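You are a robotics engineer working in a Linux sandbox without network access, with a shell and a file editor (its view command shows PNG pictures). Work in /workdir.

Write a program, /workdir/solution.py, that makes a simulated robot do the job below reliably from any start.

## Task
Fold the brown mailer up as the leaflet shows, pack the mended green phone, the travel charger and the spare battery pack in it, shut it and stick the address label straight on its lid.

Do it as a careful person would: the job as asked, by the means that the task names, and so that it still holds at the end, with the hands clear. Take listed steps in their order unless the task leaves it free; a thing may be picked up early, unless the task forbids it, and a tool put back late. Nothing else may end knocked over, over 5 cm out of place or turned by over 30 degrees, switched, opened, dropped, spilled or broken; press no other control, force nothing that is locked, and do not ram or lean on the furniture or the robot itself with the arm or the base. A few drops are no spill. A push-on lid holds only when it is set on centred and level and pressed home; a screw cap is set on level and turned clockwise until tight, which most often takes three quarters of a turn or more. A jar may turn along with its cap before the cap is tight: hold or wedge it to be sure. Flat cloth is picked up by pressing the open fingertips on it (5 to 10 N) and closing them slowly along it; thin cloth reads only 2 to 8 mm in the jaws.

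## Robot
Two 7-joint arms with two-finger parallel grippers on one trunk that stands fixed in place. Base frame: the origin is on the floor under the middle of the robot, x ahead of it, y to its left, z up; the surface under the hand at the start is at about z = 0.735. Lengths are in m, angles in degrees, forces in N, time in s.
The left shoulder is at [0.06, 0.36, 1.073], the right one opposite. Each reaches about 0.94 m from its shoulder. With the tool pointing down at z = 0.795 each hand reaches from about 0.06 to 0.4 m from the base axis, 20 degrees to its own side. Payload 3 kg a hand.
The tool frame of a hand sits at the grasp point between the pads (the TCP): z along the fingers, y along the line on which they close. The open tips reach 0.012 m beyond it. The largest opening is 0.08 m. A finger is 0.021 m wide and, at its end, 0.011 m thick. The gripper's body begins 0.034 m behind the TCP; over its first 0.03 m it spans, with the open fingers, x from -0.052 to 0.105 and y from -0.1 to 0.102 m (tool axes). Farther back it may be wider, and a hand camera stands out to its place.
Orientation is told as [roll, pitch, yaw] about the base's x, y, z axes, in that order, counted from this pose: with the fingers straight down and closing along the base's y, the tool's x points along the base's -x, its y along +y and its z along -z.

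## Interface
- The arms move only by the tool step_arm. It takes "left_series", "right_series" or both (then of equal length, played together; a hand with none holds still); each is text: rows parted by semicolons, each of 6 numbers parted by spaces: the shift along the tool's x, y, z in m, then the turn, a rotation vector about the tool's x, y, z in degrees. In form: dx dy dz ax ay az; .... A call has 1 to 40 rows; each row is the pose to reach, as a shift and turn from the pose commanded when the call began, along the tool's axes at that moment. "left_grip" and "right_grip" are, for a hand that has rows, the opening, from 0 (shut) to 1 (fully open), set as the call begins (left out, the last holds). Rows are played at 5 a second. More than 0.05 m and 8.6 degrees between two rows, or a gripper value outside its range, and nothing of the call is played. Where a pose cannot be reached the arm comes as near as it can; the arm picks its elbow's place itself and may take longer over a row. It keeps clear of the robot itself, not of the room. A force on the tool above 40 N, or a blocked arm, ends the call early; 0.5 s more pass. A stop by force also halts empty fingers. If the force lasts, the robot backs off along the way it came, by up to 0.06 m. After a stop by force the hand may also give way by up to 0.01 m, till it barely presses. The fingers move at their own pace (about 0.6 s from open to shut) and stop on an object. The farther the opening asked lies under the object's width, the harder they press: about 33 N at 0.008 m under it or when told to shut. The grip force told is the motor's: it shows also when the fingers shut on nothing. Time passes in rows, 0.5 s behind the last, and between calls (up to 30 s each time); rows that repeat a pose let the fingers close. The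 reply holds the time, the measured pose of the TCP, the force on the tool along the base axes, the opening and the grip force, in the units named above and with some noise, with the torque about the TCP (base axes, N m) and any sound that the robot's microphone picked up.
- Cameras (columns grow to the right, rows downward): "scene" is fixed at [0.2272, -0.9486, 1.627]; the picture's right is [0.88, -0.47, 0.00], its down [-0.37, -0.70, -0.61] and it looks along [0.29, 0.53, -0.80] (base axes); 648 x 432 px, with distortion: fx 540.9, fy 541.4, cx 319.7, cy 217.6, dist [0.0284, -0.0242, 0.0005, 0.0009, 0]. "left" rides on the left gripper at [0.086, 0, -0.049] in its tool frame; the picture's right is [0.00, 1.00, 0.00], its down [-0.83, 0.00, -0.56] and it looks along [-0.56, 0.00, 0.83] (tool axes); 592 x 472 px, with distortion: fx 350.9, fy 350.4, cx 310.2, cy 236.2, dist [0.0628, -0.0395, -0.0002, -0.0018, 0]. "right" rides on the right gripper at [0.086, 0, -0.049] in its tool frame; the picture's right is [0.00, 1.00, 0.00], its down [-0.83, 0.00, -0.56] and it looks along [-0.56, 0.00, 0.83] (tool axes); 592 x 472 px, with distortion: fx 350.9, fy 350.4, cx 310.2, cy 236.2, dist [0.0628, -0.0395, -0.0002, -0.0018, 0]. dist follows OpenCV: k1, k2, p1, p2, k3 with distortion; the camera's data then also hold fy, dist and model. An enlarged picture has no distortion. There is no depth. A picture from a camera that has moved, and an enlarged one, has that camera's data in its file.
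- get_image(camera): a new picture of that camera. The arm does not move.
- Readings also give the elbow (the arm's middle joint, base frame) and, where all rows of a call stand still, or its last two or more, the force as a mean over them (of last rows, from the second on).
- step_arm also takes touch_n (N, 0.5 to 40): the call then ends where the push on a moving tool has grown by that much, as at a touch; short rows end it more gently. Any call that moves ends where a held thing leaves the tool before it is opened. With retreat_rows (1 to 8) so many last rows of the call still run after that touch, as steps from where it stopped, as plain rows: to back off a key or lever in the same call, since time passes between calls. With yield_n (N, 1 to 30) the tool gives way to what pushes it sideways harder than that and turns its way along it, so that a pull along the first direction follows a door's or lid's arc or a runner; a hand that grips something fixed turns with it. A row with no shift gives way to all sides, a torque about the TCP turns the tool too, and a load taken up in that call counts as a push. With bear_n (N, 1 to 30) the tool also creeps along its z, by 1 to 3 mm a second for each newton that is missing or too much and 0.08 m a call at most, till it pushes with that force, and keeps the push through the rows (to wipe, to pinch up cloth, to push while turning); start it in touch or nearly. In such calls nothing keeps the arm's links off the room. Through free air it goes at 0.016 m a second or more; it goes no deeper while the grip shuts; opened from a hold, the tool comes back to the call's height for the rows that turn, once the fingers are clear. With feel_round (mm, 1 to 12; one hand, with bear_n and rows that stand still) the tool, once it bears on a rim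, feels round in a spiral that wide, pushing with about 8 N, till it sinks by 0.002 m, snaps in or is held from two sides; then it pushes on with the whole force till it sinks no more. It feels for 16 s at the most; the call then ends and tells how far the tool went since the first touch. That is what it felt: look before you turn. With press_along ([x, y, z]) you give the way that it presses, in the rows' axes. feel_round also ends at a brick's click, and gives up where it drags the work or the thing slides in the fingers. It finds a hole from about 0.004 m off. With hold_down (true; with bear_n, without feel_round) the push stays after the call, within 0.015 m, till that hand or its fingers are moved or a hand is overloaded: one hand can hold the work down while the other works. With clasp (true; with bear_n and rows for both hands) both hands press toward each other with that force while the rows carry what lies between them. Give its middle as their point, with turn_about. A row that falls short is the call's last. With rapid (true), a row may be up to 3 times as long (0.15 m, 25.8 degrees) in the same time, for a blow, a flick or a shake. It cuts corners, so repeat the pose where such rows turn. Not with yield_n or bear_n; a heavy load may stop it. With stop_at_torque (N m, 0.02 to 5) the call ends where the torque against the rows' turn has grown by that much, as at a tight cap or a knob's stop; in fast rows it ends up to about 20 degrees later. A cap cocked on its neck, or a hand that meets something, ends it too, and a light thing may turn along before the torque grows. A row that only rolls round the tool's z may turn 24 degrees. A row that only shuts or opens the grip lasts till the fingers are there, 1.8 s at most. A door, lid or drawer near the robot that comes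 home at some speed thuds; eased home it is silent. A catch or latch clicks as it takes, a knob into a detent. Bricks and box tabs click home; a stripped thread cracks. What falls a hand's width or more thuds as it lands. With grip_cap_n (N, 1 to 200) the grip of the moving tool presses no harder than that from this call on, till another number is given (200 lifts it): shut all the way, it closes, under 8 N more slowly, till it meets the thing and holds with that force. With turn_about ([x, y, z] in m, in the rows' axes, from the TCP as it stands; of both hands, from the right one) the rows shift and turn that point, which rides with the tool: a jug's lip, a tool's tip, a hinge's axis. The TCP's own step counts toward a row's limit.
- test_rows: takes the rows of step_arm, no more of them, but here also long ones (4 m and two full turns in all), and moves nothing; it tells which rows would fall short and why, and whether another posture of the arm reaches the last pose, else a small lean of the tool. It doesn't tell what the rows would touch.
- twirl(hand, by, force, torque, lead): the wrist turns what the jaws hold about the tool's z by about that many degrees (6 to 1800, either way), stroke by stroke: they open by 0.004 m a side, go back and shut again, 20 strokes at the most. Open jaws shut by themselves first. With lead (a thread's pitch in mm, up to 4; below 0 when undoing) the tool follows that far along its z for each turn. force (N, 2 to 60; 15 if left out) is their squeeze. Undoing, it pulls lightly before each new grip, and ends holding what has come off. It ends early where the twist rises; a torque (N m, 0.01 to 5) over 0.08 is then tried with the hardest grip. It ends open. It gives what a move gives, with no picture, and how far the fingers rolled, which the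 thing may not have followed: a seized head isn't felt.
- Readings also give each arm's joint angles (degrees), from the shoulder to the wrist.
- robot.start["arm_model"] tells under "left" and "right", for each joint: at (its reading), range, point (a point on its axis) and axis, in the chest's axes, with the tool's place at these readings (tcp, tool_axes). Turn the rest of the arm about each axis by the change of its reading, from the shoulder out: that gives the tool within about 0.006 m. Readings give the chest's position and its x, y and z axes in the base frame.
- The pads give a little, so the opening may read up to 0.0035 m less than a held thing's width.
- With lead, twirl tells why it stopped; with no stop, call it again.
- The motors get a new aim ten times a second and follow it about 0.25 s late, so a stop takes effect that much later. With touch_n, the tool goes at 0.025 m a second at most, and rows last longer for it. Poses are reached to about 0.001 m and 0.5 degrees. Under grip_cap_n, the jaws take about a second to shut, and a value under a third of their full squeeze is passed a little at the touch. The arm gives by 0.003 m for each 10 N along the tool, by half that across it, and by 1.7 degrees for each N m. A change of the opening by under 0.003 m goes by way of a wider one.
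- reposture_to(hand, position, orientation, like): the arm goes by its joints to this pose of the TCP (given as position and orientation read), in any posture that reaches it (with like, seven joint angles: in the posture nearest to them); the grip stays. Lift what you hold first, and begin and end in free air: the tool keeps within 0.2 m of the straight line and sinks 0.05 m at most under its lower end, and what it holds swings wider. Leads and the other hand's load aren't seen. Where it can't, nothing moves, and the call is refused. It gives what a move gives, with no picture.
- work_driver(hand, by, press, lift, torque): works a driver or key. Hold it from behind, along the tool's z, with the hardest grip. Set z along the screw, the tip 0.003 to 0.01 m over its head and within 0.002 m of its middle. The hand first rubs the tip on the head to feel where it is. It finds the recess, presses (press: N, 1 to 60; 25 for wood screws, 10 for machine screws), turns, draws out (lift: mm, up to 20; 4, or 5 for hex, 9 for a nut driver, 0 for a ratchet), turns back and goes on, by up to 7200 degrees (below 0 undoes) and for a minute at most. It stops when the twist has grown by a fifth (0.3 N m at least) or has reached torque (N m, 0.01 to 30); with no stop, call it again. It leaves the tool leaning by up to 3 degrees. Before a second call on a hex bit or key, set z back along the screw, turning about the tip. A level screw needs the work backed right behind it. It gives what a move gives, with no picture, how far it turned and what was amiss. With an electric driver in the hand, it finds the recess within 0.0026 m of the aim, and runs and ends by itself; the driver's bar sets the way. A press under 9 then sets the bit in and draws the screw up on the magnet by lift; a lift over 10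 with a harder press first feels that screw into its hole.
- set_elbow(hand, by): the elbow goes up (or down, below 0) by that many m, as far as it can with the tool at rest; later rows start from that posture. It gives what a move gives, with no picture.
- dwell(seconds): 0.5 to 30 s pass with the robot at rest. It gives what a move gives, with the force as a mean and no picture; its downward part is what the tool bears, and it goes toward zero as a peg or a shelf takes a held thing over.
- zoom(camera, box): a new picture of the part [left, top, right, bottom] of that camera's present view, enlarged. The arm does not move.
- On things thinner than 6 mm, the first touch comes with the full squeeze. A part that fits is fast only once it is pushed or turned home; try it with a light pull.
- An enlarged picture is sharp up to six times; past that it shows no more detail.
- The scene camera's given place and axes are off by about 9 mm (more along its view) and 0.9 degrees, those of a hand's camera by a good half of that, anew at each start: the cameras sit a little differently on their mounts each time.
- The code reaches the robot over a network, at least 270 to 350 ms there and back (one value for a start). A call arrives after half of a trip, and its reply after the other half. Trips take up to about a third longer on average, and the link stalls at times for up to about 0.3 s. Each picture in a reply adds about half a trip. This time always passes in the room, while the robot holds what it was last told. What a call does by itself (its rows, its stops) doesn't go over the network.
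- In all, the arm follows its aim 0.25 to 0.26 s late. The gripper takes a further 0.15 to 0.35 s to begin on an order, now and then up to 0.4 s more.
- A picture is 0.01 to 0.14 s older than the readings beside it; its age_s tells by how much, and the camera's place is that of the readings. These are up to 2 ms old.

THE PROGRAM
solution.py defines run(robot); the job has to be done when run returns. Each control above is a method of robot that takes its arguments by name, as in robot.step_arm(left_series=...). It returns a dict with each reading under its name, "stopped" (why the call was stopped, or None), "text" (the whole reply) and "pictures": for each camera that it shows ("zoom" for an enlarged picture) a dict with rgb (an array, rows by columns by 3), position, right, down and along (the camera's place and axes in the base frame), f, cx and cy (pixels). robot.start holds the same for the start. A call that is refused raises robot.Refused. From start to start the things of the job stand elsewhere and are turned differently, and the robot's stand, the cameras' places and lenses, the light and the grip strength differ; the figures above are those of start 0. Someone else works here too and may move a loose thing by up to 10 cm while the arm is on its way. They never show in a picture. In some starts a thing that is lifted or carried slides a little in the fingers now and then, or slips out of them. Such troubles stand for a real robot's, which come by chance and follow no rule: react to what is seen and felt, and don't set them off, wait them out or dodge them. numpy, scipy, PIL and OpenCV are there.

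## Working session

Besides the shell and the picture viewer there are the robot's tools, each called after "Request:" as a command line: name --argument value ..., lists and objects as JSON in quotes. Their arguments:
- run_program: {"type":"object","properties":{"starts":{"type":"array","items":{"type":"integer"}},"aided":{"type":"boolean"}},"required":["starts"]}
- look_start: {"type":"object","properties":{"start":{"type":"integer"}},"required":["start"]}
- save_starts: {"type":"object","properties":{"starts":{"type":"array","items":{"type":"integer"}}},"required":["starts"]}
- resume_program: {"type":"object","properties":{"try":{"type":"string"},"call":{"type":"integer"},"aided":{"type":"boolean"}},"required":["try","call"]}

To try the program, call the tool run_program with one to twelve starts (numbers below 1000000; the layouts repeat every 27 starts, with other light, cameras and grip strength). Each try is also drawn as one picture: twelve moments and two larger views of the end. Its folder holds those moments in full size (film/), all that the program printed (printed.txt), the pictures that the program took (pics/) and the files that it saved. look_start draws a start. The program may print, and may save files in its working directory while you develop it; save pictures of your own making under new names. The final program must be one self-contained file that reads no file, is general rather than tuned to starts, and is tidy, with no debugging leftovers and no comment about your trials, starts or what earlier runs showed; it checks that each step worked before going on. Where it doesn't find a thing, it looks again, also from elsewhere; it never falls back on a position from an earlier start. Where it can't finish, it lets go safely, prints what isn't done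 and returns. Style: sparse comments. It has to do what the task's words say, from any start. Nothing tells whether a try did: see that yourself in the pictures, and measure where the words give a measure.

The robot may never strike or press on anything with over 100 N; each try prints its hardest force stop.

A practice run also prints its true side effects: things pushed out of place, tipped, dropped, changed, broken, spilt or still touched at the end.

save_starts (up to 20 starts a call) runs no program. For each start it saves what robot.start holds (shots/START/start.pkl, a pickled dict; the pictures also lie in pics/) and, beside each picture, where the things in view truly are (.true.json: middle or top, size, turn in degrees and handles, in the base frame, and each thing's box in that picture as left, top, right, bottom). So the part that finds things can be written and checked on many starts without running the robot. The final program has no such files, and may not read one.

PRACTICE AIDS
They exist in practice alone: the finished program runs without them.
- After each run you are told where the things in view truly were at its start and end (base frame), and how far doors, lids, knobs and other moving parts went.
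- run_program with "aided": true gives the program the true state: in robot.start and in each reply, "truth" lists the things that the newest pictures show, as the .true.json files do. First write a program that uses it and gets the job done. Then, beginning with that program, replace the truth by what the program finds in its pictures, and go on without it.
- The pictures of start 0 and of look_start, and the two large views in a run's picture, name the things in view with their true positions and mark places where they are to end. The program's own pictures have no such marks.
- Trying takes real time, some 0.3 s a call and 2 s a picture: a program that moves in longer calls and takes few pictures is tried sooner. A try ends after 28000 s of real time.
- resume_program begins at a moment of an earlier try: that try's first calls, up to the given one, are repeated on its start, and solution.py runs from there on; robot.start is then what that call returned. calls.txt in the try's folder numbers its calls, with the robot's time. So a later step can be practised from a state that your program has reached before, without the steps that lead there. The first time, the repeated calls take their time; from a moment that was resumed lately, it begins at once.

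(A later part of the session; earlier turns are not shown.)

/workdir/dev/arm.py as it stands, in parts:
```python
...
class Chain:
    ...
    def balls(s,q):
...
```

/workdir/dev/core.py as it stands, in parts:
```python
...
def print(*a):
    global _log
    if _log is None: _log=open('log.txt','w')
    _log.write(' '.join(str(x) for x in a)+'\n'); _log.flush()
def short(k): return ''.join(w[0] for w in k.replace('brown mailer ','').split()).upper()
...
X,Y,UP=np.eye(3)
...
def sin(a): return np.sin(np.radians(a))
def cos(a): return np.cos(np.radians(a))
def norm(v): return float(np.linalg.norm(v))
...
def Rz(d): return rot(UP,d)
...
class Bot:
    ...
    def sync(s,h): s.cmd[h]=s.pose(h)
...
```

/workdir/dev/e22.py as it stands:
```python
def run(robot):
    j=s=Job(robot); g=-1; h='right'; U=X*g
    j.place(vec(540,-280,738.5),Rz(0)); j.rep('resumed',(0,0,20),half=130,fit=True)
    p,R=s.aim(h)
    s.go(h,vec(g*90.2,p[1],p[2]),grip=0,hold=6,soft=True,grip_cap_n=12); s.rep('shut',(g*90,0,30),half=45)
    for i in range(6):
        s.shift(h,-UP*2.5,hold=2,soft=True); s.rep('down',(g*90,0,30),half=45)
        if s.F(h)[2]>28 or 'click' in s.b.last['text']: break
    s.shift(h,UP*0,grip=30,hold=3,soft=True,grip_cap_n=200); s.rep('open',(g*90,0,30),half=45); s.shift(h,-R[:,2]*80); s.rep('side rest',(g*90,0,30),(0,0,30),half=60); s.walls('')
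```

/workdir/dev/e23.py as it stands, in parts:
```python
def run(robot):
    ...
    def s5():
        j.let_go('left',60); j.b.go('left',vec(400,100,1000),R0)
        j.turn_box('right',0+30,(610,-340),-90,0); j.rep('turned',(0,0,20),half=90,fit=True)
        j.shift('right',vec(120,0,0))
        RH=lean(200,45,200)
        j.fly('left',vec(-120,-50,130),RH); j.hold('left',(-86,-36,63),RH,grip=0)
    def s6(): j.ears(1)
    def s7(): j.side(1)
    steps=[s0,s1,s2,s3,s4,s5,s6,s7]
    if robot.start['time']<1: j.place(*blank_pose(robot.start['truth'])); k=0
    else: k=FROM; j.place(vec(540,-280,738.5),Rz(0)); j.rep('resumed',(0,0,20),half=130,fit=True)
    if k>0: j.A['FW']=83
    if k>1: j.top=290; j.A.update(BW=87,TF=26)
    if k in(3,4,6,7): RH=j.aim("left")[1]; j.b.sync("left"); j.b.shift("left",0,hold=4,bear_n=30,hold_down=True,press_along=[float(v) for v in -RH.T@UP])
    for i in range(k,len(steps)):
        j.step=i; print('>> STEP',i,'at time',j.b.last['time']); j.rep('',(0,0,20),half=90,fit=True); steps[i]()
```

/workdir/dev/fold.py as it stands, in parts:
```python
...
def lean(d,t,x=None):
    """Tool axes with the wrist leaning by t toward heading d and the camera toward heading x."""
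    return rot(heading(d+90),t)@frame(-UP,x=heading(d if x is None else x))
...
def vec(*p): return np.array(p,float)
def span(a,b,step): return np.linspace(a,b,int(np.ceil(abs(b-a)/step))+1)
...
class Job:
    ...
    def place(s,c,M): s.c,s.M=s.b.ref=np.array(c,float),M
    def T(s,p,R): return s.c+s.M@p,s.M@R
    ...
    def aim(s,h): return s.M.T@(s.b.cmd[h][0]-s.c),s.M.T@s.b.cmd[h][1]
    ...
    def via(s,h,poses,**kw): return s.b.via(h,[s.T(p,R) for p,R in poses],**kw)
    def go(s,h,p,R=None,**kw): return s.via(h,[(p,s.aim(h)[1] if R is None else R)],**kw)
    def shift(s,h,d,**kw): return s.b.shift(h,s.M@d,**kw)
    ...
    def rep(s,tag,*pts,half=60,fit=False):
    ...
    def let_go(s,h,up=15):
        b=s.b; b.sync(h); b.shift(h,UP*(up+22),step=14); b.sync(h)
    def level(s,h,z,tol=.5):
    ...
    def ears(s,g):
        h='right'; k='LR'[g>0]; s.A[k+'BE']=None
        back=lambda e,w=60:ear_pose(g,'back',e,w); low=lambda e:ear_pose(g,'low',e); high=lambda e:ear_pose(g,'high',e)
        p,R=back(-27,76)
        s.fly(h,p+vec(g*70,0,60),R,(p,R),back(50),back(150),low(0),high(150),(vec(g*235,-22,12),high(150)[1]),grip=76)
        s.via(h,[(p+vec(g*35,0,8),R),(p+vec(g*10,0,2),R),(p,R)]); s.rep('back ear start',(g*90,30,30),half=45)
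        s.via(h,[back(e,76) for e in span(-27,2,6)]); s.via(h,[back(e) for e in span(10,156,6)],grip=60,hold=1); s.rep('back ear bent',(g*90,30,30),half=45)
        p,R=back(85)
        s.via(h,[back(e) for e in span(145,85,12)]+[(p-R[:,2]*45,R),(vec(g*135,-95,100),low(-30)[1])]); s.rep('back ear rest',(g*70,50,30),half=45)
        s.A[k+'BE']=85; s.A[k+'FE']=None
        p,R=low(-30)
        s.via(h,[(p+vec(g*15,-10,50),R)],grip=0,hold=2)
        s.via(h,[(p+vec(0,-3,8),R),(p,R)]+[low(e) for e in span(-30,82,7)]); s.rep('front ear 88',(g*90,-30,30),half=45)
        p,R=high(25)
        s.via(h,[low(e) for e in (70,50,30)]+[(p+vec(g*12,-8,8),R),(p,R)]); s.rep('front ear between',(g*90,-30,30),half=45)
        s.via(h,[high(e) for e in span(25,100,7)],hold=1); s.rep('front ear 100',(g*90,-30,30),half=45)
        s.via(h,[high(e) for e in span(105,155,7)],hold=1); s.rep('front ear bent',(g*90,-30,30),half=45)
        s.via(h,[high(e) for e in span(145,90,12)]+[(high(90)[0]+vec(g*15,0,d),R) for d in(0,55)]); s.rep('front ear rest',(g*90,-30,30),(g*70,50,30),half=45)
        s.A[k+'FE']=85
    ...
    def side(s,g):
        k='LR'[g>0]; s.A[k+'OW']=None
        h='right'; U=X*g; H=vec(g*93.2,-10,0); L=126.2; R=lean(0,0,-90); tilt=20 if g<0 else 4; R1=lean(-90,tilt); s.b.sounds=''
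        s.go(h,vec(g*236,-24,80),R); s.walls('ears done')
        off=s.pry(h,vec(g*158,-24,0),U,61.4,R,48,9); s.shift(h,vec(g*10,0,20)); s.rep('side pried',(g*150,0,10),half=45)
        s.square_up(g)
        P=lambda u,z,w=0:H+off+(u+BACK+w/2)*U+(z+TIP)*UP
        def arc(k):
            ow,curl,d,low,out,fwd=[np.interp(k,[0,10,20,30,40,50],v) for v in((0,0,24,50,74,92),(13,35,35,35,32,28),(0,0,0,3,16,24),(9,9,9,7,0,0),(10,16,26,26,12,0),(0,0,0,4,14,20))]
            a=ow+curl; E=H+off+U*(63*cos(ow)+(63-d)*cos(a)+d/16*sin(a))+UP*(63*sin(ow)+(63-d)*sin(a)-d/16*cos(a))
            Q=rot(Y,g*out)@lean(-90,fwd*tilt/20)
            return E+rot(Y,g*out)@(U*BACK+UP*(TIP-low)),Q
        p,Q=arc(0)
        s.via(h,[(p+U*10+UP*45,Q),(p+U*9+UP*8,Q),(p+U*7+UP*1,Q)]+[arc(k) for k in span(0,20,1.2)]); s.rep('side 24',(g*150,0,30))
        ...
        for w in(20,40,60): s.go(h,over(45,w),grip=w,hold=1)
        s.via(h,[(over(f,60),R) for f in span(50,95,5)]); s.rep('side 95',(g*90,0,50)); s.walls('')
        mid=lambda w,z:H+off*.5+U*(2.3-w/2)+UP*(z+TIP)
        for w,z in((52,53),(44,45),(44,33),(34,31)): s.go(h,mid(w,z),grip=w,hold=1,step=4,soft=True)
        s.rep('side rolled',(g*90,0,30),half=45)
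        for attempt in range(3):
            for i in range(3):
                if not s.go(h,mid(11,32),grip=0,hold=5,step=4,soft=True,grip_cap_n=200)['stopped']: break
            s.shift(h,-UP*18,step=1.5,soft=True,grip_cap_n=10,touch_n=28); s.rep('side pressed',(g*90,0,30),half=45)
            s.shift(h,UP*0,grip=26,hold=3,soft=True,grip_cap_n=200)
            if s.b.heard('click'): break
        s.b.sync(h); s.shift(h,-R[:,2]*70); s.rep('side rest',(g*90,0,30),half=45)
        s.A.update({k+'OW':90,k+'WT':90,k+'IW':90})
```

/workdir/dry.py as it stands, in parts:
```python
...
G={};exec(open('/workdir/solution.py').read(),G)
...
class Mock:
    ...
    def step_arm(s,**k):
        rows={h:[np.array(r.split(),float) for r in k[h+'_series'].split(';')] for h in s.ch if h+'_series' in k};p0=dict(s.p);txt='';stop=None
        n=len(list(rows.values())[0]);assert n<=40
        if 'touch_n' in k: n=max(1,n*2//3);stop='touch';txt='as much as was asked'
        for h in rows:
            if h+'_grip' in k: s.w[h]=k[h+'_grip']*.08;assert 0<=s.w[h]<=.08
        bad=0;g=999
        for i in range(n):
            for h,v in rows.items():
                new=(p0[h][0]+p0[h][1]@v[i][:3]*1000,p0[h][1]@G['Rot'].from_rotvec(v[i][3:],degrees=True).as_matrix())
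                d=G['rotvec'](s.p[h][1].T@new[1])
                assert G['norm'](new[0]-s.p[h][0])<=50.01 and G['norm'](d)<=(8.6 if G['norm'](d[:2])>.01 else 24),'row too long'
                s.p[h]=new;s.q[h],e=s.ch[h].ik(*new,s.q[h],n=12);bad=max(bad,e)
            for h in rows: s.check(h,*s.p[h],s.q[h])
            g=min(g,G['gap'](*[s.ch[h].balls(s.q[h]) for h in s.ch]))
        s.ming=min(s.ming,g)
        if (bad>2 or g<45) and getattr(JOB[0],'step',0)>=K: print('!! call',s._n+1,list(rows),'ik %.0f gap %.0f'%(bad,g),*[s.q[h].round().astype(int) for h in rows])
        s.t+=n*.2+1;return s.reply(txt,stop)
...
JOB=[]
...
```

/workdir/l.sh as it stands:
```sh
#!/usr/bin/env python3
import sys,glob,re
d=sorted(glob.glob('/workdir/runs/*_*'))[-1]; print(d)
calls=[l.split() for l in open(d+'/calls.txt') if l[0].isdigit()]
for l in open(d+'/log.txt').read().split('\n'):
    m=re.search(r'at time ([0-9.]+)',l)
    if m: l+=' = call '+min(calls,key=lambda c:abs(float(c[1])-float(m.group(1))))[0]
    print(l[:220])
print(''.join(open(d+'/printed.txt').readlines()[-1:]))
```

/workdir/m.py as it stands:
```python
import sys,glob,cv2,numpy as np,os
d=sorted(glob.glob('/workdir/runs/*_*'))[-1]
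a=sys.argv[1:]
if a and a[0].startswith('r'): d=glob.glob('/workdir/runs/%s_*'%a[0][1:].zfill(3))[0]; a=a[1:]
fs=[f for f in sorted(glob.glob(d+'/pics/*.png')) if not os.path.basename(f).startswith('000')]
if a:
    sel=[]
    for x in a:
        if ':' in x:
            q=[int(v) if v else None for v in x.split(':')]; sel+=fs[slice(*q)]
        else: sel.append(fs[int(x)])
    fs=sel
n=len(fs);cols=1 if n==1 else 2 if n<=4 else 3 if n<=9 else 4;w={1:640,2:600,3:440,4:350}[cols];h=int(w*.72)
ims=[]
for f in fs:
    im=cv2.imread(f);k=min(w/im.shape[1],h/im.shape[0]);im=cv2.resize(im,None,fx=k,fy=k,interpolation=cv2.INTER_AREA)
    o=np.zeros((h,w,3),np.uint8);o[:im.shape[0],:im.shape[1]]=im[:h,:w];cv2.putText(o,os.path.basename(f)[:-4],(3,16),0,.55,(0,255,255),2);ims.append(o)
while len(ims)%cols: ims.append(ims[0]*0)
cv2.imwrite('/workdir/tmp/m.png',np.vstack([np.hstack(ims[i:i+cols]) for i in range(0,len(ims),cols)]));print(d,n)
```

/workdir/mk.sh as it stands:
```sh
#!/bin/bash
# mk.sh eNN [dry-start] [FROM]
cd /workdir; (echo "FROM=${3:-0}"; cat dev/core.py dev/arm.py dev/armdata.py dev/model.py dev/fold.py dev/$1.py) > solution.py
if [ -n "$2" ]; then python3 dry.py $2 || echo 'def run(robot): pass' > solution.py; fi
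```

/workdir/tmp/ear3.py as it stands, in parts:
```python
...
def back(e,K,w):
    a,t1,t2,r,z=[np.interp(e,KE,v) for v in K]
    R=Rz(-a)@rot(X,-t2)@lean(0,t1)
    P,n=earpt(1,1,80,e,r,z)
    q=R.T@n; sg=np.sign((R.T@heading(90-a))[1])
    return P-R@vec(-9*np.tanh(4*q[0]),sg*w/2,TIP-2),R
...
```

```bash
cd /workdir; python3 - <<'E'
s=open('dry.py').read()
s=s.replace("            g=min(g,G['gap'](*[s.ch[h].balls(s.q[h]) for h in s.ch]))\n","""            a,b=[s.ch[h].balls(s.q[h]) for h in s.ch];D=np.linalg.norm(a[:,None,:3]-b[None,:,:3],axis=2)-a[:,None,3]-b[None,:,3]
            if D.min()<g: g=D.min();ij=np.unravel_index(D.argmin(),D.shape);pair=(int(ij[0]),int(ij[1]),JOB[0].M.T@(a[ij[0],:3]-JOB[0].c),JOB[0].M.T@(b[ij[1],:3]-JOB[0].c))
""")
s=s.replace("*[s.q[h].round().astype(int) for h in rows])","*[s.q[h].round().astype(int) for h in rows],*(pair if g<45 else ()))")
open('dry.py','w').write(s)
E
K=5 ./mk.sh e23 7 | grep '!!'
```

```text
!! call 149 ['right'] ik 0 gap 21 [-42  42  40 134  20 -14 -46] 26 17 [-94.  -38.9 141.9] [-27.8 -36.4 120.9]
!! call 150 ['right'] ik 0 gap 27 [-85  29  61 152   2   0 -67] 26 17 [-94.  -38.9 141.9] [-21.4 -41.4 121.4]
!! call 155 ['right'] ik 0 gap 36 [-11  29   8 141  17  -9 -22] 9 32 [-111.1 -128.3  132. ] [ -36.3 -150.3  219.4]
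!! call 156 ['right'] ik 0 gap 40 [ -5  19  -4 137  12  14 -20] 9 32 [-111.1 -128.3  132. ] [ -30.  -146.1  219.7]
!! call 167 ['right'] ik 0 gap 23 [  4  22  -5 143  14   7 -15] 0 17 [ -91.8 -127.5  113.6] [ -28.1 -110.9  129.2]
!! call 168 ['right'] ik 0 gap 29 [ 13  12 -16 127   7  34  -8] 1 8 [ -99.  -107.8  113.6] [-34.  -92.3 111.3]
!! call 177 ['right'] ik 0 gap 40 [ 11  26 -14 130  18  21 -18] 26 17 [-94.  -38.9 141.9] [ -9.4 -15.5 142.8]
!! call 178 ['right'] ik 0 gap 41 [ 10  28 -13 130  19  20 -19] 26 17 [-94.  -38.9 141.9] [ -8.1 -15.5 140.1]
!! call 179 ['right'] ik 0 gap 44 [  9  29 -12 129  19  19 -20] 26 17 [-94.  -38.9 141.9] [ -5.4 -15.5 130.8]
```

```bash
cd /workdir; sed -i 's/RH=lean(200,45,200)/RH=lean(196,52,196)/; s/(-86,-36,63)/(-87,-40,63)/' dev/e23.py; sed -i 's/^        s.square_up(g)/        if g<0: s.square_up(g)/' dev/fold.py; K=5 ./mk.sh e23 7;  ./mk.sh e23 "" 4
```

```text
!! call 149 ['right'] ik 0 gap 30 [-42  42  40 134  20 -14 -46] 26 17 [-102.7  -44.5  140. ] [-27.8 -36.4 120.9]
!! call 150 ['right'] ik 0 gap 35 [-85  29  61 152   2   0 -67] 26 17 [-102.7  -44.5  140. ] [-21.4 -41.4 121.4]
  near right TF arm #130:-0 #131:-0
  near right FW finger #131:-2
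  near left LLW body #140:2 #141:1 #142:2 #143:2
  near left LWT finger #141:-0 #142:-0 #143:-0
  near left LIW finger #141:-0 #142:-0 #143:-0
  near right RLW body #147:3 #148:3
  near right TF body #168:4 #169:4 #170:4 #171:4 #172:5 #173:5
  near right RFE finger #175:-1 #177:-2 #178:-5 #179:-5 #181:-5 #182:-5 #184:-5 #185:-5
dry ok gap 30 187 calls 473 s
```

Request:
resume_program --try "068_start7" --call 129 --aided true

```text
start 7: the program crashed; ended at 411 s after 74 calls; force stops 0; side effects: pk label feed is still touched; picture: runs/073_start7/film.png
truly, at the start (base frame, m): brown mailer middle [0.547, -0.282, 0.738], turned 132.0 degrees; mended green phone middle [0.558, -0.632, 0.743], turned 1.0 degrees; brown mailer inside top [0.544, -0.285, 0.74], turned 132.0 degrees; travel charger middle [0.399, -0.657, 0.745], turned 134.0 degrees; spare battery pack middle [0.644, -0.739, 0.743], turned 92.0 degrees; address label middle [0.466, 0.021, 0.81], turned -95.0 degrees; brown mailer right front ear middle [0.533, -0.145, 0.738], turned to -0.0 degrees (shut 90.0, open 0.0); label feeder middle [0.509, 0.017, 0.772], turned -95.0 degrees; brown mailer front wall middle [0.608, -0.228, 0.738], turned to 0.0 degrees (shut 90.0, open 0.0); brown mailer left lid wing middle [0.495, -0.468, 0.738], turned to 0.0 degrees (shut 90.0, open 0.0); brown mailer right outer wall middle [0.465, -0.189, 0.738], turned to -0.0 degrees (shut 90.0, open 0.0); brown mailer tuck flap middle [0.368, -0.441, 0.738], turned to -0.0 degrees (shut 90.0, open 0.0); brown mailer right wall top middle [0.442, -0.164, 0.738], turned to -0.0 degrees (shut 90.0, open 0.0); brown mailer lid middle [0.425, -0.39, 0.738], turned to -0.0 degrees (shut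 90.0, open 0.0); brown mailer right inner wall middle [0.421, -0.139, 0.738], turned to -0.0 degrees (shut 90.0, open 0.0); brown mailer left back ear middle [0.561, -0.42, 0.738], turned to 0.0 degrees (shut 90.0, open 0.0)
truly, at the end (base frame, m): brown mailer middle [0.607, -0.335, 0.738], turned -92.0 degrees; mended green phone middle [0.558, -0.632, 0.743], turned 1.0 degrees; brown mailer inside top [0.611, -0.335, 0.74], turned -92.0 degrees; travel charger middle [0.399, -0.657, 0.745], turned 134.0 degrees; spare battery pack middle [0.644, -0.739, 0.743], turned 92.0 degrees; address label middle [0.467, 0.021, 0.81], turned -95.0 degrees; brown mailer left wall top middle [0.61, -0.245, 0.8], turned to 83.9 degrees (shut 90.0, open 0.0); brown mailer left front ear middle [0.579, -0.244, 0.769], turned to 89.4 degrees (shut 90.0, open 0.0); brown mailer left inner wall middle [0.61, -0.249, 0.771], turned to 95.4 degrees (shut 90.0, open 0.0); brown mailer left outer wall middle [0.61, -0.242, 0.769], turned to 89.5 degrees (shut 90.0, open 0.0); brown mailer left back ear middle [0.643, -0.246, 0.77], turned to 89.4 degrees (shut 90.0, open 0.0); brown mailer front wall middle [0.553, -0.334, 0.769], turned to 85.9 degrees (shut 90.0, open 0.0); brown mailer left lid wing middle [0.675, -0.233, 0.849], turned to 0.4 degrees (shut 90.0, open 0.0); brown mailer right front ear middle [0.546, -0.446, 0.767], turned to -10.1 degrees (shut 90.0, open 0.0); brown mailer back wall middle [0.662, -0.337, 0.769], turned to 82.8 degrees (shut 90.0, open 0.0); brown mailer lid middle [0.672, -0.337, 0.849], turned to 0.9 degrees (shut 90.0, open 0.0)
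truly, parts that move: brown mailer right front ear turns from 90 (shut) to 0 (open) degrees: -0 at the start, -10.1 to -0 on the way, -10.1 at the end; brown mailer front wall turns from 90 (shut) to 0 (open) degrees: 0 at the start, 0 to 92.7 on the way, 85.9 at the end; brown mailer left lid wing turns from 90 (shut) to 0 (open) degrees: 0 at the start, 0 to 0.5 on the way, 0.4 at the end; brown mailer right outer wall turns from 90 (shut) to 0 (open) degrees: -0 at the start, -0 to 2.5 on the way, 0.1 at the end; brown mailer tuck flap turns from 90 (shut) to 0 (open) degrees: -0 at the start, -0 to 25.7 on the way, 25.6 at the end; brown mailer right wall top turns from 90 (shut) to 0 (open) degrees: -0 at the start, -1.2 to -0 on the way, -1 at the end; brown mailer lid turns from 90 (shut) to 0 (open) degrees: -0 at the start, -0 to 5.1 on the way, 0.9 at the end; brown mailer right inner wall turns from 90 (shut) to 0 (open) degrees: -0 at the start, -0 to 1.3 on the way, 0.9 at the end
Traceback (most recent call last):
  File "solution.py", line 492, in run
    j.step=i; print('>> STEP',i,'at time',j.b.last['time']); j.rep('',(0,0,20),half=90,fit=True); steps[i]()
                                                                                                  ~~~~~~~~^^
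  File "solution.py", line 482, in s5
    j.fly('left',vec(-120,-50,130),RH); j.hold('left',(-87,-40,63),RH,grip=0)
                                        ~~~~~~^^^^^^^^^^^^^^^^^^^^^^^^^^^^^^^
  File "solution.py", line 306, in hold
    b.shift(h,0,hold=4,bear_n=force*.8,hold_down=True,press_along=down)
    ~~~~~~~^^^^^^^^^^^^^^^^^^^^^^^^^^^^^^^^^^^^^^^^^^^^^^^^^^^^^^^^^^^^
  File "solution.py", line 115, in shift
    def shift(s,h,d,**kw): return s.go(h,s.cmd[h][0]+d,**kw)
                                  ~~~~^^^^^^^^^^^^^^^^^^^^^^
  File "solution.py", line 114, in go
    def go(s,h,p,R=None,**kw): return s.via(h,[(p,s.cmd[h][1] if R is None else R)],**kw)
                                      ~~~~~^^^^^^^^^^^^^^^^^^^^^^^^^^^^^^^^^^^^^^^^^^^^^^
  File "solution.py", line 113, in via
    return s.play({h:path+[path[-1]]*hold},{h:grip},**kw)
           ~~~~~~^^^^^^^^^^^^^^^^^^^^^^^^^^^^^^^^^^^^^^^^
  File "solution.py", line 106, in play
    if not soft and 'as much as was asked' not in s.last['text']: raise Trouble(s.last['stopped'])
                                                                  ^^^^^^^^^^^^^^^^^^^^^^^^^^^^^^^^
<run_path>.Trouble: stopped in row 5 (left hand): the arm was blocked (hand on something outside); the commanded pose is now the measured one
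```

```bash
cd /workdir; ./l.sh | tail -n +38 | cut -c1-170; python3 m.py -12:
```

```text
#38 t=331 r [-85.  -11.8 107.1] err [ 1.2 -1.8  1.9] 0.1 F [-0.5  1.4  1.5] w 20.1 g 88 
#39 t=332 r [-95.  -11.9 107.5] err [ 1.2 -1.9  2.3] 0.1 F [-0.5  1.2  0.6] w 40.2 g 97 
#40 t=334 r [-106.1  -12.3  107. ] err [ 0.1 -2.3  1.8] 0.1 F [-1.  -0.1  1.2] w 59.8 g 107 
#41 t=337 r [-88.9 -10.7  76. ] err [ 1.4 -0.7  1. ] 0.1 F [-0.9 -0.3  1. ] w 59.8 g 84 
>> side 95 LBE=88 LFE=89 LIW=95 LOW=85 LWT=11 ([0.53, -0.312, 0.739], 90.0, 0)
>>  LBE=88 LFE=89 LIW=95 LOW=85 LWT=11 ([0.53, -0.312, 0.739], 90.0, 0)
#44 t=340 r [-69.6 -10.9  67.1] err [-0.3 -0.9  2.1] 0.1 F [-0.6 -0.4  1.7] w 52.0 g 65 
#45 t=342 r [-72.5 -10.8  59.1] err [ 0.8 -0.8  2.1] 0.1 F [-1.2 -1.7  1.9] w 44.4 g 68 
#46 t=344 r [-73.1 -11.4  46.5] err [ 0.2 -1.4  1.5] 0.2 F [-0.6 -0.5  0.8] w 44.4 g 70 
#47 t=346 r [-78.1 -11.2  45.3] err [ 0.2 -1.2  2.3] 0.4 F [ 0.6 -0.9  2. ] w 34.2 g 74 
>> side rolled FW=86 LBE=90 LFE=90 LIW=133 LOW=90 LWT=9 ([0.53, -0.312, 0.739], 90.0, 0)
#49 t=349 r [-89.6 -11.3  45.3] err [ 0.2 -1.3  1.3] 0.4 F [-0.4  0.8  2.4] w 8.2 g 85 
#50 t=352 r [-89.7 -13.6  37.5] err [ 0.1 -3.6 11.5] 1.7 F [-4.   5.2 27.8] w 9.3 g 84 heard: click
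>> side pressed FW=86 LBE=90 LFE=90 LIW=101 LOW=90 LWT=80 ([0.53, -0.312, 0.738], 90.0, 0)
#52 t=356 r [-89.7 -14.   38.9] err [ 0.1 -4.  12.9] 2.2 F [-0.4 -1.8  1.8] w 26.2 g 86 
#53 t=357 r [-89.7 -39.5  92.2] err [  0.   -1.6 -12.5] 2.1 F [-0.2  0.2 -0.9] w 26.2 g 96 
>> side rest LBE=89 LFE=89 LIW=100 LOW=90 LWT=79 ([0.53, -0.312, 0.739], 90.0, 0)
>> STEP 5 at time 356.8 = call 181
>>  LBE=89 LFE=89 LIW=100 LOW=90 LWT=79 ([0.53, -0.312, 0.739], 90.0, 0)
#56 t=360 l [169.1   1.5  81.3] err [  1.4   2.6 -17.4] 0.2 F [-0.4  0.2  1.1] w 59.8 g 99 
#57 t=363 l [413.8 127.1 260.9] err [ 2.1 -2.6 -0.6] 0.5 F [ 0.1 -0.5 -0.4] w 59.8 g 340 
#58 t=365 r [-89.8 -45.7 278.1] err [ -0.1  -8.2 -11.9] 1.9 F [-0.3  0.2 -0.7] w 26.2 g 345 
#59 t=373 r [  30.5 -100.7  289.3] err [ 0.5 -0.2 -0.7] 0.2 F [-1.   0.4  0.9] w 26.2 g 262 
   q 18 [ 6.8 19.1  0.2 96.5  2.3 84.2 96.4] [ 5.4 19.2  1.9 96.5  1.9 84.3 96.6]
#60 t=375 r [ 31.  -99.7 121.5] err [1.  0.8 3.7] 0.2 F [ 0.4 -0.7  0.6] w 40.2 g 225 
#61 t=376 r [ 30.7 -58.9  66. ] err [0.7 1.6 4.2] 0.2 F [ 0.4  0.5 -0.6] w 40.2 g 191 
#62 t=378 r [ 30.8 -55.   49.9] err [0.8 0.5 2.1] 0.0 F [-0.2 -0.4 -0.3] w 40.2 g 183 
#63 t=380 r [ 30.8 -55.   50. ] err [0.8 0.5 2.2] 0.1 F [-0.1 -0.3  0.1] w 2.5 g 183 
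#64 t=389 r [-30.8  -5.7  49.6] err [-0.8  1.3  1.8] 0.2 F [ 0.3 -0.3  0. ] w 2.5 g 268 
#65 t=391 r [-57.  -24.4  49.6] err [1.3 0.4 1.8] 0.3 F [3.5 2.6 4.9] w 2.5 g 296 
#66 t=394 r [ 28.9 -56.1  49.6] err [-1.1 -0.6  1.8] 0.4 F [-0.2 -0.2  0.3] w 40.5 g 295 
#67 t=396 r [  29.6 -109.5  127.4] err [-0.4  1.  -0.4] 0.2 F [ 0.3 -0.8  0.2] w 40.5 g 319 
>> turned FW=86 LFE=89 LIW=101 LOW=90 LWT=79 TF=26 ([0.61, -0.339, 0.738], -90.0, 0)
#69 t=398 r [ 152.6 -110.6  126.7] err [ 0.5 -0.8 -1.1] 0.2 F [ 0.3 -0.2 -0.1] w 40.5 g 381 
#70 t=399 l [-437.6 -210.5  289.8] err [-0.3  1.8 -0.2] 0.4 F [-0.6  0.2 -0.5] w 59.8 g 381 
#71 t=402 l [-119.3  -50.4  290.4] err [ 0.7 -0.4  0.4] 0.3 F [-0.1 -0.9  0.5] w 59.8 g 193 
   q 19 [ -4.1  49.3  57.8 102.1 -43.2   5.9  -6.5] [ -3.5  48.5  57.1 102.4 -41.7   5.3  -7.4]
#72 t=404 l [-119.2  -51.2  132.1] err [ 0.8 -1.2  2.1] 0.3 F [-0.9 -0.6 -0.1] w 59.8 g 207 
#73 t=406 l [-85.8 -39.8  86.9] err [1.2 0.2 0.4] 0.2 F [0.3 0.5 0.1] w 0.0 g 181 
#74 t=409 l [-85.9 -40.1  76.8] err [ 1.1 -0.1  6.3] 0.2 F [ 0.5 -0.6  0.9] w 0.0 g 183 touch
#75 t=411 l [-84.7 -38.6  72.7] err [ 2.3  1.4 -4.1] 0.9 F [ 1.1 -0.5  9.1] w 0.0 g 185 the left wrist leant on something, up to 46 N | hardest press of base, trunk or ar

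<run_path>.Trouble: stopped in row 5 (left hand): the arm was blocked (hand on something outside); the commanded pose is now the measured one

/workdir/runs/073_start7 12
```

View /workdir/runs/073_start7/film.png

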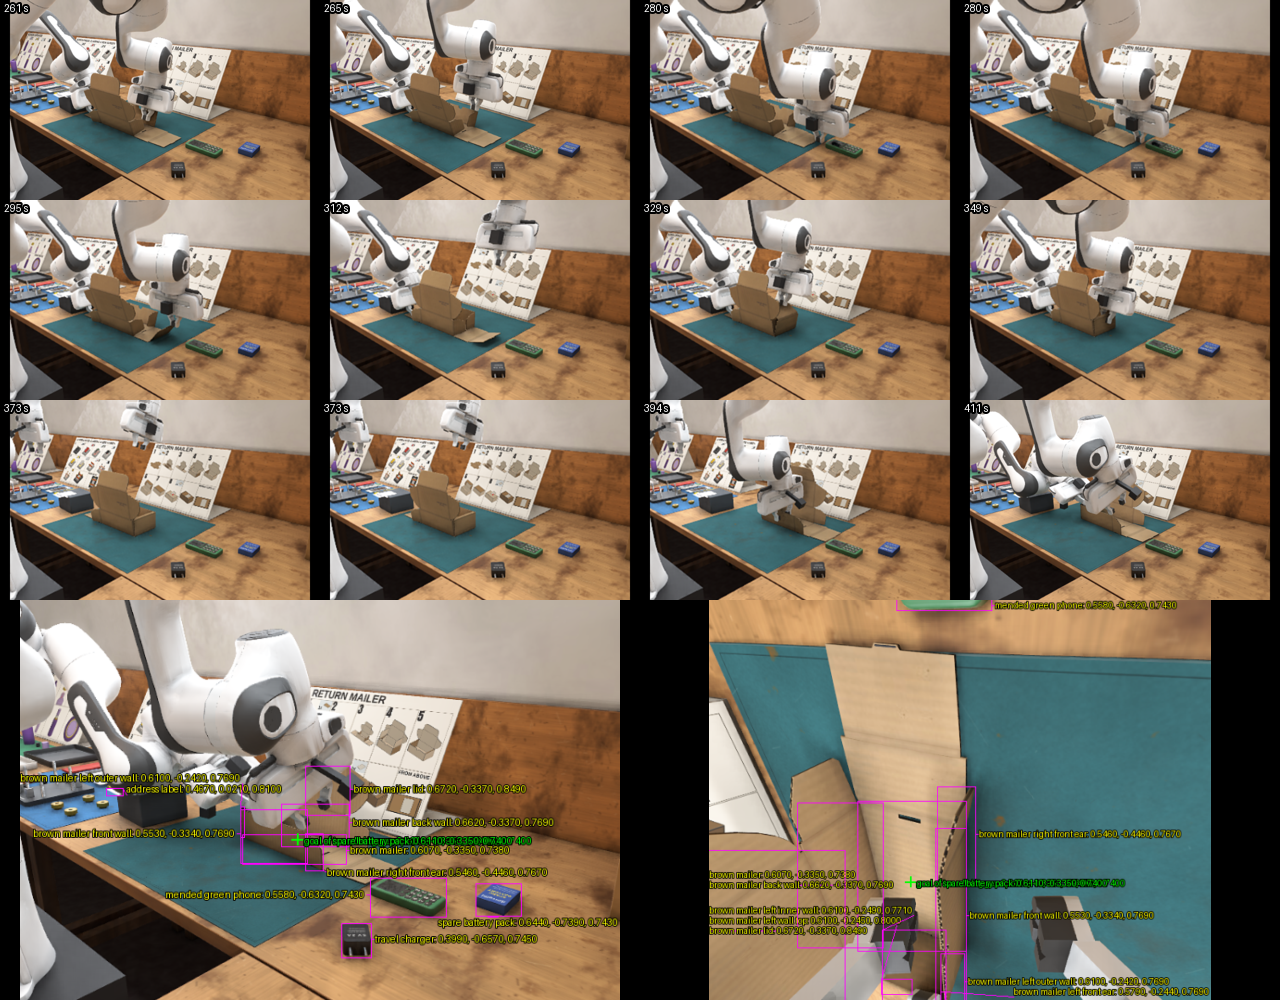

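```bash
cd /workdir; grep -a "^#75" runs/073*/log.txt; ls runs/073*/film; cat runs/073*/printed.txt | head
```

```text
#75 t=411 l [-84.7 -38.6  72.7] err [ 2.3  1.4 -4.1] 0.9 F [ 1.1 -0.5  9.1] w 0.0 g 185 the left wrist leant on something, up to 46 N | hardest press of base, trunk or arm so far: 46 N | stopped in row 5 (left hand): the arm was blocked (hand on something outside); the commanded pose is 
00_261s.png
01_265s.png
02_280s.png
03_280s.png
04_295s.png
05_312s.png
06_329s.png
07_349s.png
08_373s.png
09_373s.png
10_394s.png
11_411s.png
Traceback (most recent call last):
  File "solution.py", line 492, in run
    j.step=i; print('>> STEP',i,'at time',j.b.last['time']); j.rep('',(0,0,20),half=90,fit=True); steps[i]()
                                                                                                  ~~~~~~~~^^
  File "solution.py", line 482, in s5
    j.fly('left',vec(-120,-50,130),RH); j.hold('left',(-87,-40,63),RH,grip=0)
```

```bash
cd /workdir; sed -i 's/RH=lean(196,52,196)/RH=lean(198,43,198)/' dev/e23.py; python3 - <<'E'
s=open('dev/fold.py').read()
s=s.replace("""            s.shift(h,-UP*18,step=1.5,soft=True,grip_cap_n=10,touch_n=28); s.rep('side pressed',(g*90,0,30),half=45)
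""","""            s.go(h,mid(11,43.6-34*cos(tilt)+21*sin(tilt)),step=2,hold=2,soft=True,grip_cap_n=7); s.rep('side pressed',(g*90,0,30),half=45)
""")
s=s.replace("s.b.sync(h); s.shift(h,-R[:,2]*70)","s.shift(h,-R[:,2]*80)")
s=s.replace("""        s.via(h,[back(e,76) for e in span(-27,2,6)]); s.via(h,[back(e) for e in span(10,156,6)],grip=60,hold=1); s.rep""","""        s.via(h,[back(e,76) for e in span(-27,2,6)]); s.via(h,[back(e) for e in span(10,156,6)],grip=W,hold=1,soft=True); s.rep""")
s=s.replace("back=lambda e,w=60:","W=60 if g<0 else 46; back=lambda e,w=W:")
s=s.replace("""        b=s.b; b.sync(h); b.shift(h,UP*(up+22),step=14); b.sync(h)""","""        b=s.b; b.sync(h); b.shift(h,UP*(up+22),step=14); b.sync(h)""")
open('dev/fold.py','w').write(s)
E
K=5 ./mk.sh e23 7;  ./mk.sh e23 "" 5; grep -n "" runs/073*/calls.txt | tail -22
```

```text
!! call 149 ['right'] ik 0 gap 28 [-43  43  40 134  19 -14 -47] 26 17 [-92.9 -41.9 142.2] [-21.  -34.8 119.8]
!! call 150 ['right'] ik 0 gap 33 [-85  29  61 152   2   0 -67] 26 17 [-92.9 -41.9 142.2] [-14.6 -39.8 120.3]
!! call 155 ['right'] ik 0 gap 36 [-11  29   8 141  17  -9 -22] 9 32 [-113.5 -130.7  134. ] [ -36.3 -150.4  219.4]
!! call 156 ['right'] ik 0 gap 40 [ -5  19  -4 137  12  14 -20] 9 32 [-113.5 -130.7  134. ] [ -29.9 -146.2  219.7]
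!! call 174 ['right'] ik 0 gap 40 [ -4  26  -1 131   2  20  -7] 26 17 [-92.9 -41.9 142.2] [ -9.4 -15.5 142.8]
!! call 175 ['right'] ik 0 gap 41 [ -4  27  -1 131   3  19  -8] 26 17 [-92.9 -41.9 142.2] [ -8.  -15.5 140.1]
!! call 176 ['right'] ik 0 gap 44 [ -4  29  -1 130   3  17  -8] 26 17 [-92.9 -41.9 142.2] [ -5.4 -15.5 130.8]
  near right TF arm #130:-0 #131:-0
  near right FW finger #131:-2
  near left LLW body #140:2 #141:1 #142:1 #143:1
  near left LWT finger #141:-0 #142:-0 #143:-0
  near left LIW finger #141:-0 #142:-0 #143:-0
  near right RLW body #147:3 #148:3 #149:5
  near right TF body #168:4 #169:4 #170:4 #171:4 #172:5 #173:5
  near right RFE finger #175:-1 #177:-2 #178:-5 #179:-5 #181:-5 #182:-5 #184:-5 #185:-5
  near right RFE body #179:-1 #180:-1 #181:1 #182:-1 #183:-1 #184:1 #185:-1 #186:-1
dry ok gap 28 187 calls 478 s
182:182 357.1 s zoom
183:183 357.7 s zoom
184:184 359.9 s step_arm
185:185 363.2 s step_arm
186:186 365.1 s step_arm
187:187 372.9 s reposture_to
188:188 374.7 s step_arm
189:189 376.0 s step_arm
190:190 377.5 s step_arm
191:191 379.9 s step_arm
192:192 388.9 s step_arm
193:193 391.2 s step_arm
194:194 393.7 s step_arm
195:195 395.8 s step_arm
196:196 396.1 s zoom
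197:197 397.9 s step_arm
198:198 399.0 s step_arm
199:199 402.2 s reposture_to
200:200 403.8 s step_arm
201:201 405.8 s step_arm
202:202 409.3 s step_arm
203:203 411.1 s step_arm
```

```bash
cd /workdir; python3 - <<'E'
s=open('dev/e23.py').read()
s=s.replace("        RH=lean(198,43,198)","    def s5b():\n        RH=lean(198,43,198)")
s=s.replace("s5,s6,s7]","s5,s5b,s6,s7]").replace("k in(3,4,6,7)","k in(3,4,7,8)")
open('dev/e23.py','w').write(s)
E
./mk.sh e23 "" 6
```

```text
(no output)
```

Request:
resume_program --try "073_start7" --call 198 --aided true

```text
start 7: the program crashed; ended at 463 s after 36 calls; force stops 1, the hardest at 40 N; side effects: pk box left inner is still touched; pk phone is still touched; picture: runs/074_start7/film.png
truly, at the start (base frame, m): brown mailer middle [0.547, -0.282, 0.738], turned 132.0 degrees; mended green phone middle [0.558, -0.632, 0.743], turned 1.0 degrees; brown mailer inside top [0.544, -0.285, 0.74], turned 132.0 degrees; travel charger middle [0.399, -0.657, 0.745], turned 134.0 degrees; spare battery pack middle [0.644, -0.739, 0.743], turned 92.0 degrees; address label middle [0.466, 0.021, 0.81], turned -95.0 degrees; brown mailer right front ear middle [0.533, -0.145, 0.738], turned to -0.0 degrees (shut 90.0, open 0.0); label feeder middle [0.509, 0.017, 0.772], turned -95.0 degrees; brown mailer front wall middle [0.608, -0.228, 0.738], turned to 0.0 degrees (shut 90.0, open 0.0); brown mailer left lid wing middle [0.495, -0.468, 0.738], turned to 0.0 degrees (shut 90.0, open 0.0); brown mailer right outer wall middle [0.465, -0.189, 0.738], turned to -0.0 degrees (shut 90.0, open 0.0); brown mailer tuck flap middle [0.368, -0.441, 0.738], turned to -0.0 degrees (shut 90.0,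 open 0.0); brown mailer right wall top middle [0.442, -0.164, 0.738], turned to -0.0 degrees (shut 90.0, open 0.0); brown mailer lid middle [0.425, -0.39, 0.738], turned to -0.0 degrees (shut 90.0, open 0.0); brown mailer right inner wall middle [0.421, -0.139, 0.738], turned to -0.0 degrees (shut 90.0, open 0.0); brown mailer left back ear middle [0.561, -0.42, 0.738], turned to 0.0 degrees (shut 90.0, open 0.0)
truly, at the end (base frame, m): brown mailer middle [0.61, -0.335, 0.738], turned -91.0 degrees; mended green phone middle [0.558, -0.634, 0.743], turned 1.0 degrees; travel charger middle [0.399, -0.657, 0.745], turned 134.0 degrees; spare battery pack middle [0.644, -0.739, 0.743], turned 92.0 degrees; address label middle [0.466, 0.021, 0.81], turned -95.0 degrees; brown mailer left inner wall middle [0.611, -0.239, 0.798], turned to 84.6 degrees (shut 90.0, open 0.0); brown mailer left front ear middle [0.581, -0.243, 0.769], turned to 85.9 degrees (shut 90.0, open 0.0); brown mailer right inner wall middle [0.607, -0.526, 0.739], turned to 0.9 degrees (shut 90.0, open 0.0); brown mailer left outer wall middle [0.612, -0.225, 0.764], turned to 57.2 degrees (shut 90.0, open 0.0); brown mailer right wall top middle [0.607, -0.493, 0.739], turned to -1.0 degrees (shut 90.0, open 0.0); brown mailer left back ear middle [0.642, -0.247, 0.769], turned to 92.8 degrees (shut 90.0, open 0.0); brown mailer front wall middle [0.557, -0.334, 0.769], turned to 87.4 degrees (shut 90.0, open 0.0); brown mailer left lid wing middle [0.67, -0.232, 0.849], turned to 0.4 degrees (shut 90.0, open 0.0); brown mailer right outer wall middle [0.608, -0.459, 0.739], turned to 0.2 degrees (shut 90.0, open 0.0); brown mailer lid middle [0.668, -0.336, 0.849], turned to 0.5 degrees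 (shut 90.0, open 0.0); brown mailer back wall middle [0.663, -0.336, 0.769], turned to 86.2 degrees (shut 90.0, open 0.0)
truly, parts that move: brown mailer right front ear turns from 90 (shut) to 0 (open) degrees: -0 at the start, -10.1 to 172 on the way, 93.2 at the end; brown mailer front wall turns from 90 (shut) to 0 (open) degrees: 0 at the start, 0 to 92.7 on the way, 87.4 at the end; brown mailer left lid wing turns from 90 (shut) to 0 (open) degrees: 0 at the start, 0 to 0.5 on the way, 0.4 at the end; brown mailer right outer wall turns from 90 (shut) to 0 (open) degrees: -0 at the start, -0.1 to 2.7 on the way, 0.2 at the end; brown mailer tuck flap turns from 90 (shut) to 0 (open) degrees: -0 at the start, -0 to 25.7 on the way, 25.6 at the end; brown mailer right wall top turns from 90 (shut) to 0 (open) degrees: -0 at the start, -1.2 to -0 on the way, -1 at the end; brown mailer lid turns from 90 (shut) to 0 (open) degrees: -0 at the start, -0 to 5.3 on the way, 0.5 at the end; brown mailer right inner wall turns from 90 (shut) to 0 (open) degrees: -0 at the start, -0 to 1.3 on the way, 0.9 at the end
Traceback (most recent call last):
  File "solution.py", line 493, in run
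    j.step=i; print('>> STEP',i,'at time',j.b.last['time']); j.rep('',(0,0,20),half=90,fit=True); steps[i]()
                                                                                                  ~~~~~~~~^^
  File "solution.py", line 485, in s7
    def s7(): j.side(1)
              ~~~~~~^^^
  File "solution.py", line 432, in side
    off=s.pry(h,vec(g*158,-24,0),U,61.4,R,48,9); s.shift(h,vec(g*10,0,20)); s.rep('side pried',(g*150,0,10),half=45)
  File "solution.py", line 320, in pry
    s.via(h,[(P(L+7,25),R),(P(L+6,5),R),(P(L+6,2.5),R)],grip=0,hold=3)
    ~~~~~^^^^^^^^^^^^^^^^^^^^^^^^^^^^^^^^^^^^^^^^^^^^^^^^^^^^^^^^^^^^^
  File "solution.py", line 281, in via
    def via(s,h,poses,**kw): return s.b.via(h,[s.T(p,R) for p,R in poses],**kw)
                                    ~~~~~~~^^^^^^^^^^^^^^^^^^^^^^^^^^^^^^^^^^^^
  File "solution.py", line 113, in via
    return s.play({h:path+[path[-1]]*hold},{h:grip},**kw)
           ~~~~~~^^^^^^^^^^^^^^^^^^^^^^^^^^^^^^^^^^^^^^^^
  File "solution.py", line 106, in play
    if not soft and 'as much as was asked' not in s.last['text']: raise Trouble(s.last['stopped'])
                                                                  ^^^^^^^^^^^^^^^^^^^^^^^^^^^^^^^^
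<run_path>.Trouble: stopped in row 4 (right hand): the force on the tool passed its limit at 40 N (the readings are from after the stop); the commanded pose is now the measured one
```

```bash
cd /workdir; ./l.sh | cut -c1-190; python3 m.py -12:
```

```text
/workdir/runs/074_start7
>> resumed BW=78 FW=85 TF=26 ([0.609, -0.338, 0.738], -90.0, 0)
>> STEP 6 at time 396.1 = call 198
>>  BW=78 FW=85 LFE=85 ([0.609, -0.338, 0.738], -90.0, 0)
#5 t=401 l [-120.   -50.1  289.7] err [-0.  -0.1 -0.3] 0.3 F [0.2 1.4 0.6] w 59.6 g 188 
   q 19 [ 14.5  33.4  38.5 102.4   3.4  11.9 -34.4] [ 15.2  33.2  37.8 102.3   4.3  11.8 -34.7]
#6 t=403 l [-119.7  -50.8  131.4] err [ 0.3 -0.8  1.4] 0.2 F [-0.3 -0.3  0.2] w 59.6 g 199 
#7 t=404 l [-85.9 -39.6  87.8] err [1.1 0.4 0.9] 0.3 F [-0.5  0.5  0.4] w 0.1 g 172 
#8 t=407 l [-86.3 -40.5  82. ] err [ 0.7 -0.5 11.1] 0.3 F [-0.4 -0.7  0.1] w 0.1 g 172 touch
#9 t=409 l [-82.8 -40.4  80.7] err [ 4.2 -0.4 -1.3] 1.1 F [ 0.6 -2.6 17.3] w 0.1 g 170 
#10 t=411 l [-82.  -40.5  80.1] err [ 4.8  0.6 -0.6] 1.6 F [ 3.2 -2.2 29.6] w 0.1 g 171 
>> STEP 7 at time 411.1 = call 207
>>  BW=78 FW=85 LBE=92 LFE=85 LIW=84 LOW=56 LWT=32 ([0.609, -0.338, 0.738], -91.0, 0)
#12 t=414 r [ 153.4 -110.3  290.3] err [0.5 0.1 0.3] 0.1 F [-0.4  0.4 -0.5] w 39.7 g 249 
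#13 t=418 r [213.1  40.9 289.9] err [-0.9  0.9 -0.1] 0.3 F [ 0.7 -0.9 -0.4] w 39.7 g 332 
   q -9 [ -73.6   44.6   63.1   88.8   -6.    83.1 -115.8] [ -73.3   44.6   62.9   88.8   -5.8   82.8 -115.8]
#14 t=420 r [212.1  38.2  85.5] err [-2.  -1.8 -1.2] 0.4 F [ 0.4 -0.3  0.2] w 75.7 g 266 
#15 t=422 r [143.7  38.8  26.8] err [-0.4 -1.2  0.1] 0.3 F [-0.1  0.5 -0.4] w 75.7 g 205 
>> back ear start FW=85 LFE=85 LIW=86 LOW=56 LWT=32 ([0.609, -0.338, 0.739], -91.0, 0)
#17 t=425 r [138.8  15.9  29.7] err [1.  0.2 0.2] 0.2 F [-0.2  0.1 -0.3] w 75.8 g 195 
#18 t=431 r [35.1 17.9 41.8] err [ 0.  -0.3  0.9] 0.1 F [ 0.  -1.3  0.4] w 45.4 g 24 
>> back ear bent BW=84 FW=86 LFE=86 LIW=87 LOW=58 LWT=32 RBE=156 ([0.61, -0.337, 0.738], -91.0, 0)
#20 t=435 r [135.2 -95.4  98.3] err [ 0.2 -0.4 -1.7] 0.1 F [0.1 0.3 0.4] w 45.4 g 137 
>> back ear rest BW=85 FW=86 LFE=86 LIW=88 LOW=58 LWT=31 ([0.61, -0.337, 0.738], -91.0, 0)
#22 t=438 r [ 137.6 -102.6   68.5] err [-0.7 -1.7 -1.3] 0.4 F [ 0.2 -0.2 -0.2] w 0.1 g 138 
#23 t=442 r [112.1 -18.3  20.8] err [-0.2  0.6 -0.9] 0.1 F [ 1.  -1.4 -0.6] w 0.1 g 160 
>> front ear 88 LBE=107 LFE=87 LIW=89 LOW=58 LWT=30 RBE=84 RFE=78 ([0.61, -0.336, 0.739], -91.0, 0)
#25 t=446 r [137.4 -49.1  38.2] err [-0.2  0.2 -0.2] 0.2 F [ 0.  -0.3 -0.9] w 0.1 g 93 
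>> front ear between FW=87 LBE=107 LFE=88 LIW=89 LOW=59 LWT=30 RFE=39 ([0.61, -0.336, 0.738], -91.0, 0)
#27 t=450 r [ 98.7 -25.4  41.2] err [ 1.3  0.7 -0.1] 0.2 F [3.4 0.3 1.8] w 0.1 g 56 
>> front ear 100 FW=87 LBE=107 LFE=88 LIW=90 LOW=59 LWT=30 RBE=84 RFE=136 ([0.61, -0.336, 0.738], -91.0, 0)
#29 t=454 r [ 65.4 -32.5  41. ] err [-0.4 -0.6 -0.3] 0.1 F [0.7 2.6 1.7] w 0.1 g 34 
>> front ear bent FW=87 LBE=108 LFE=89 LIW=90 LOW=59 LWT=30 RBE=84 RFE=172 ([0.61, -0.335, 0.739], -91.0, 0)
#31 t=457 r [116.1 -24.7  95.2] err [-0.4  1.4 -1.1] 0.1 F [ 0.  -0.1  0.2] w 0.1 g 80 
>> front ear rest FW=87 LBE=108 LFE=90 LIW=90 LOW=59 LWT=29 RBE=84 RFE=93 ([0.61, -0.335, 0.738], -91.0, 0)
>> STEP 8 at time 457.1 = call 228
>>  FW=87 LBE=108 LFE=90 LIW=90 LOW=59 LWT=29 RBE=84 RFE=93 ([0.61, -0.335, 0.738], -91.0, 0)
#35 t=461 r [229.7 -23.7  77.2] err [-6.3  0.3 -2.8] 0.3 F [ 0.4 -0.5  0.3] w 0.1 g 178 
>> ears done BW=86 FW=87 LBE=108 LFE=91 LIW=90 LOW=59 LWT=29 ([0.61, -0.335, 0.738], -91.0, 0)
#37 t=463 r [234.4 -23.6  24.4] err [-2.   0.4  9.9] 0.3 F [-0.7 -0.4 -0.2] w 0.1 g 154 stopped in row 4 (right hand): the force on the tool passed its limit at 40 N (the readings are from a

<run_path>.Trouble: stopped in row 4 (right hand): the force on the tool passed its limit at 40 N (the readings are from after the stop); the commanded pose is now the measured one

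/workdir/runs/074_start7 12
```

```bash
cd /workdir; cat > dev/e22.py <<'E'
def run(robot):
    j=s=Job(robot); g=-1; h='right'; U=X*g
    j.place(vec(540,-280,738.5),Rz(0)); j.rep('resumed',(0,0,20),half=130,fit=True)
    p,R=s.aim(h)
    def rep(t):
        s.rep(t,(g*90,0,30),half=45); print('    ',[(short(k),v['now'],v.get('pivot')) for k,v in s.b.truth.items() if 'left inner' in k or 'left wall top' in k or 'left outer' in k])
    s.go(h,vec(g*89.8,p[1],p[2]),grip=0,hold=6,soft=True); rep('shut')
    s.shift(h,X*.5,grip=10.5,hold=5,soft=True); rep('eased')
    for i in range(9):
        s.shift(h,-UP*2.5,hold=2,soft=True); rep('down')
    s.shift(h,UP*12,hold=3,soft=True); rep('up')
    s.shift(h,UP*0,grip=30,hold=3,soft=True,grip_cap_n=200); rep('open')
E
./mk.sh e22 "" 0
```

```text
(no output)
```

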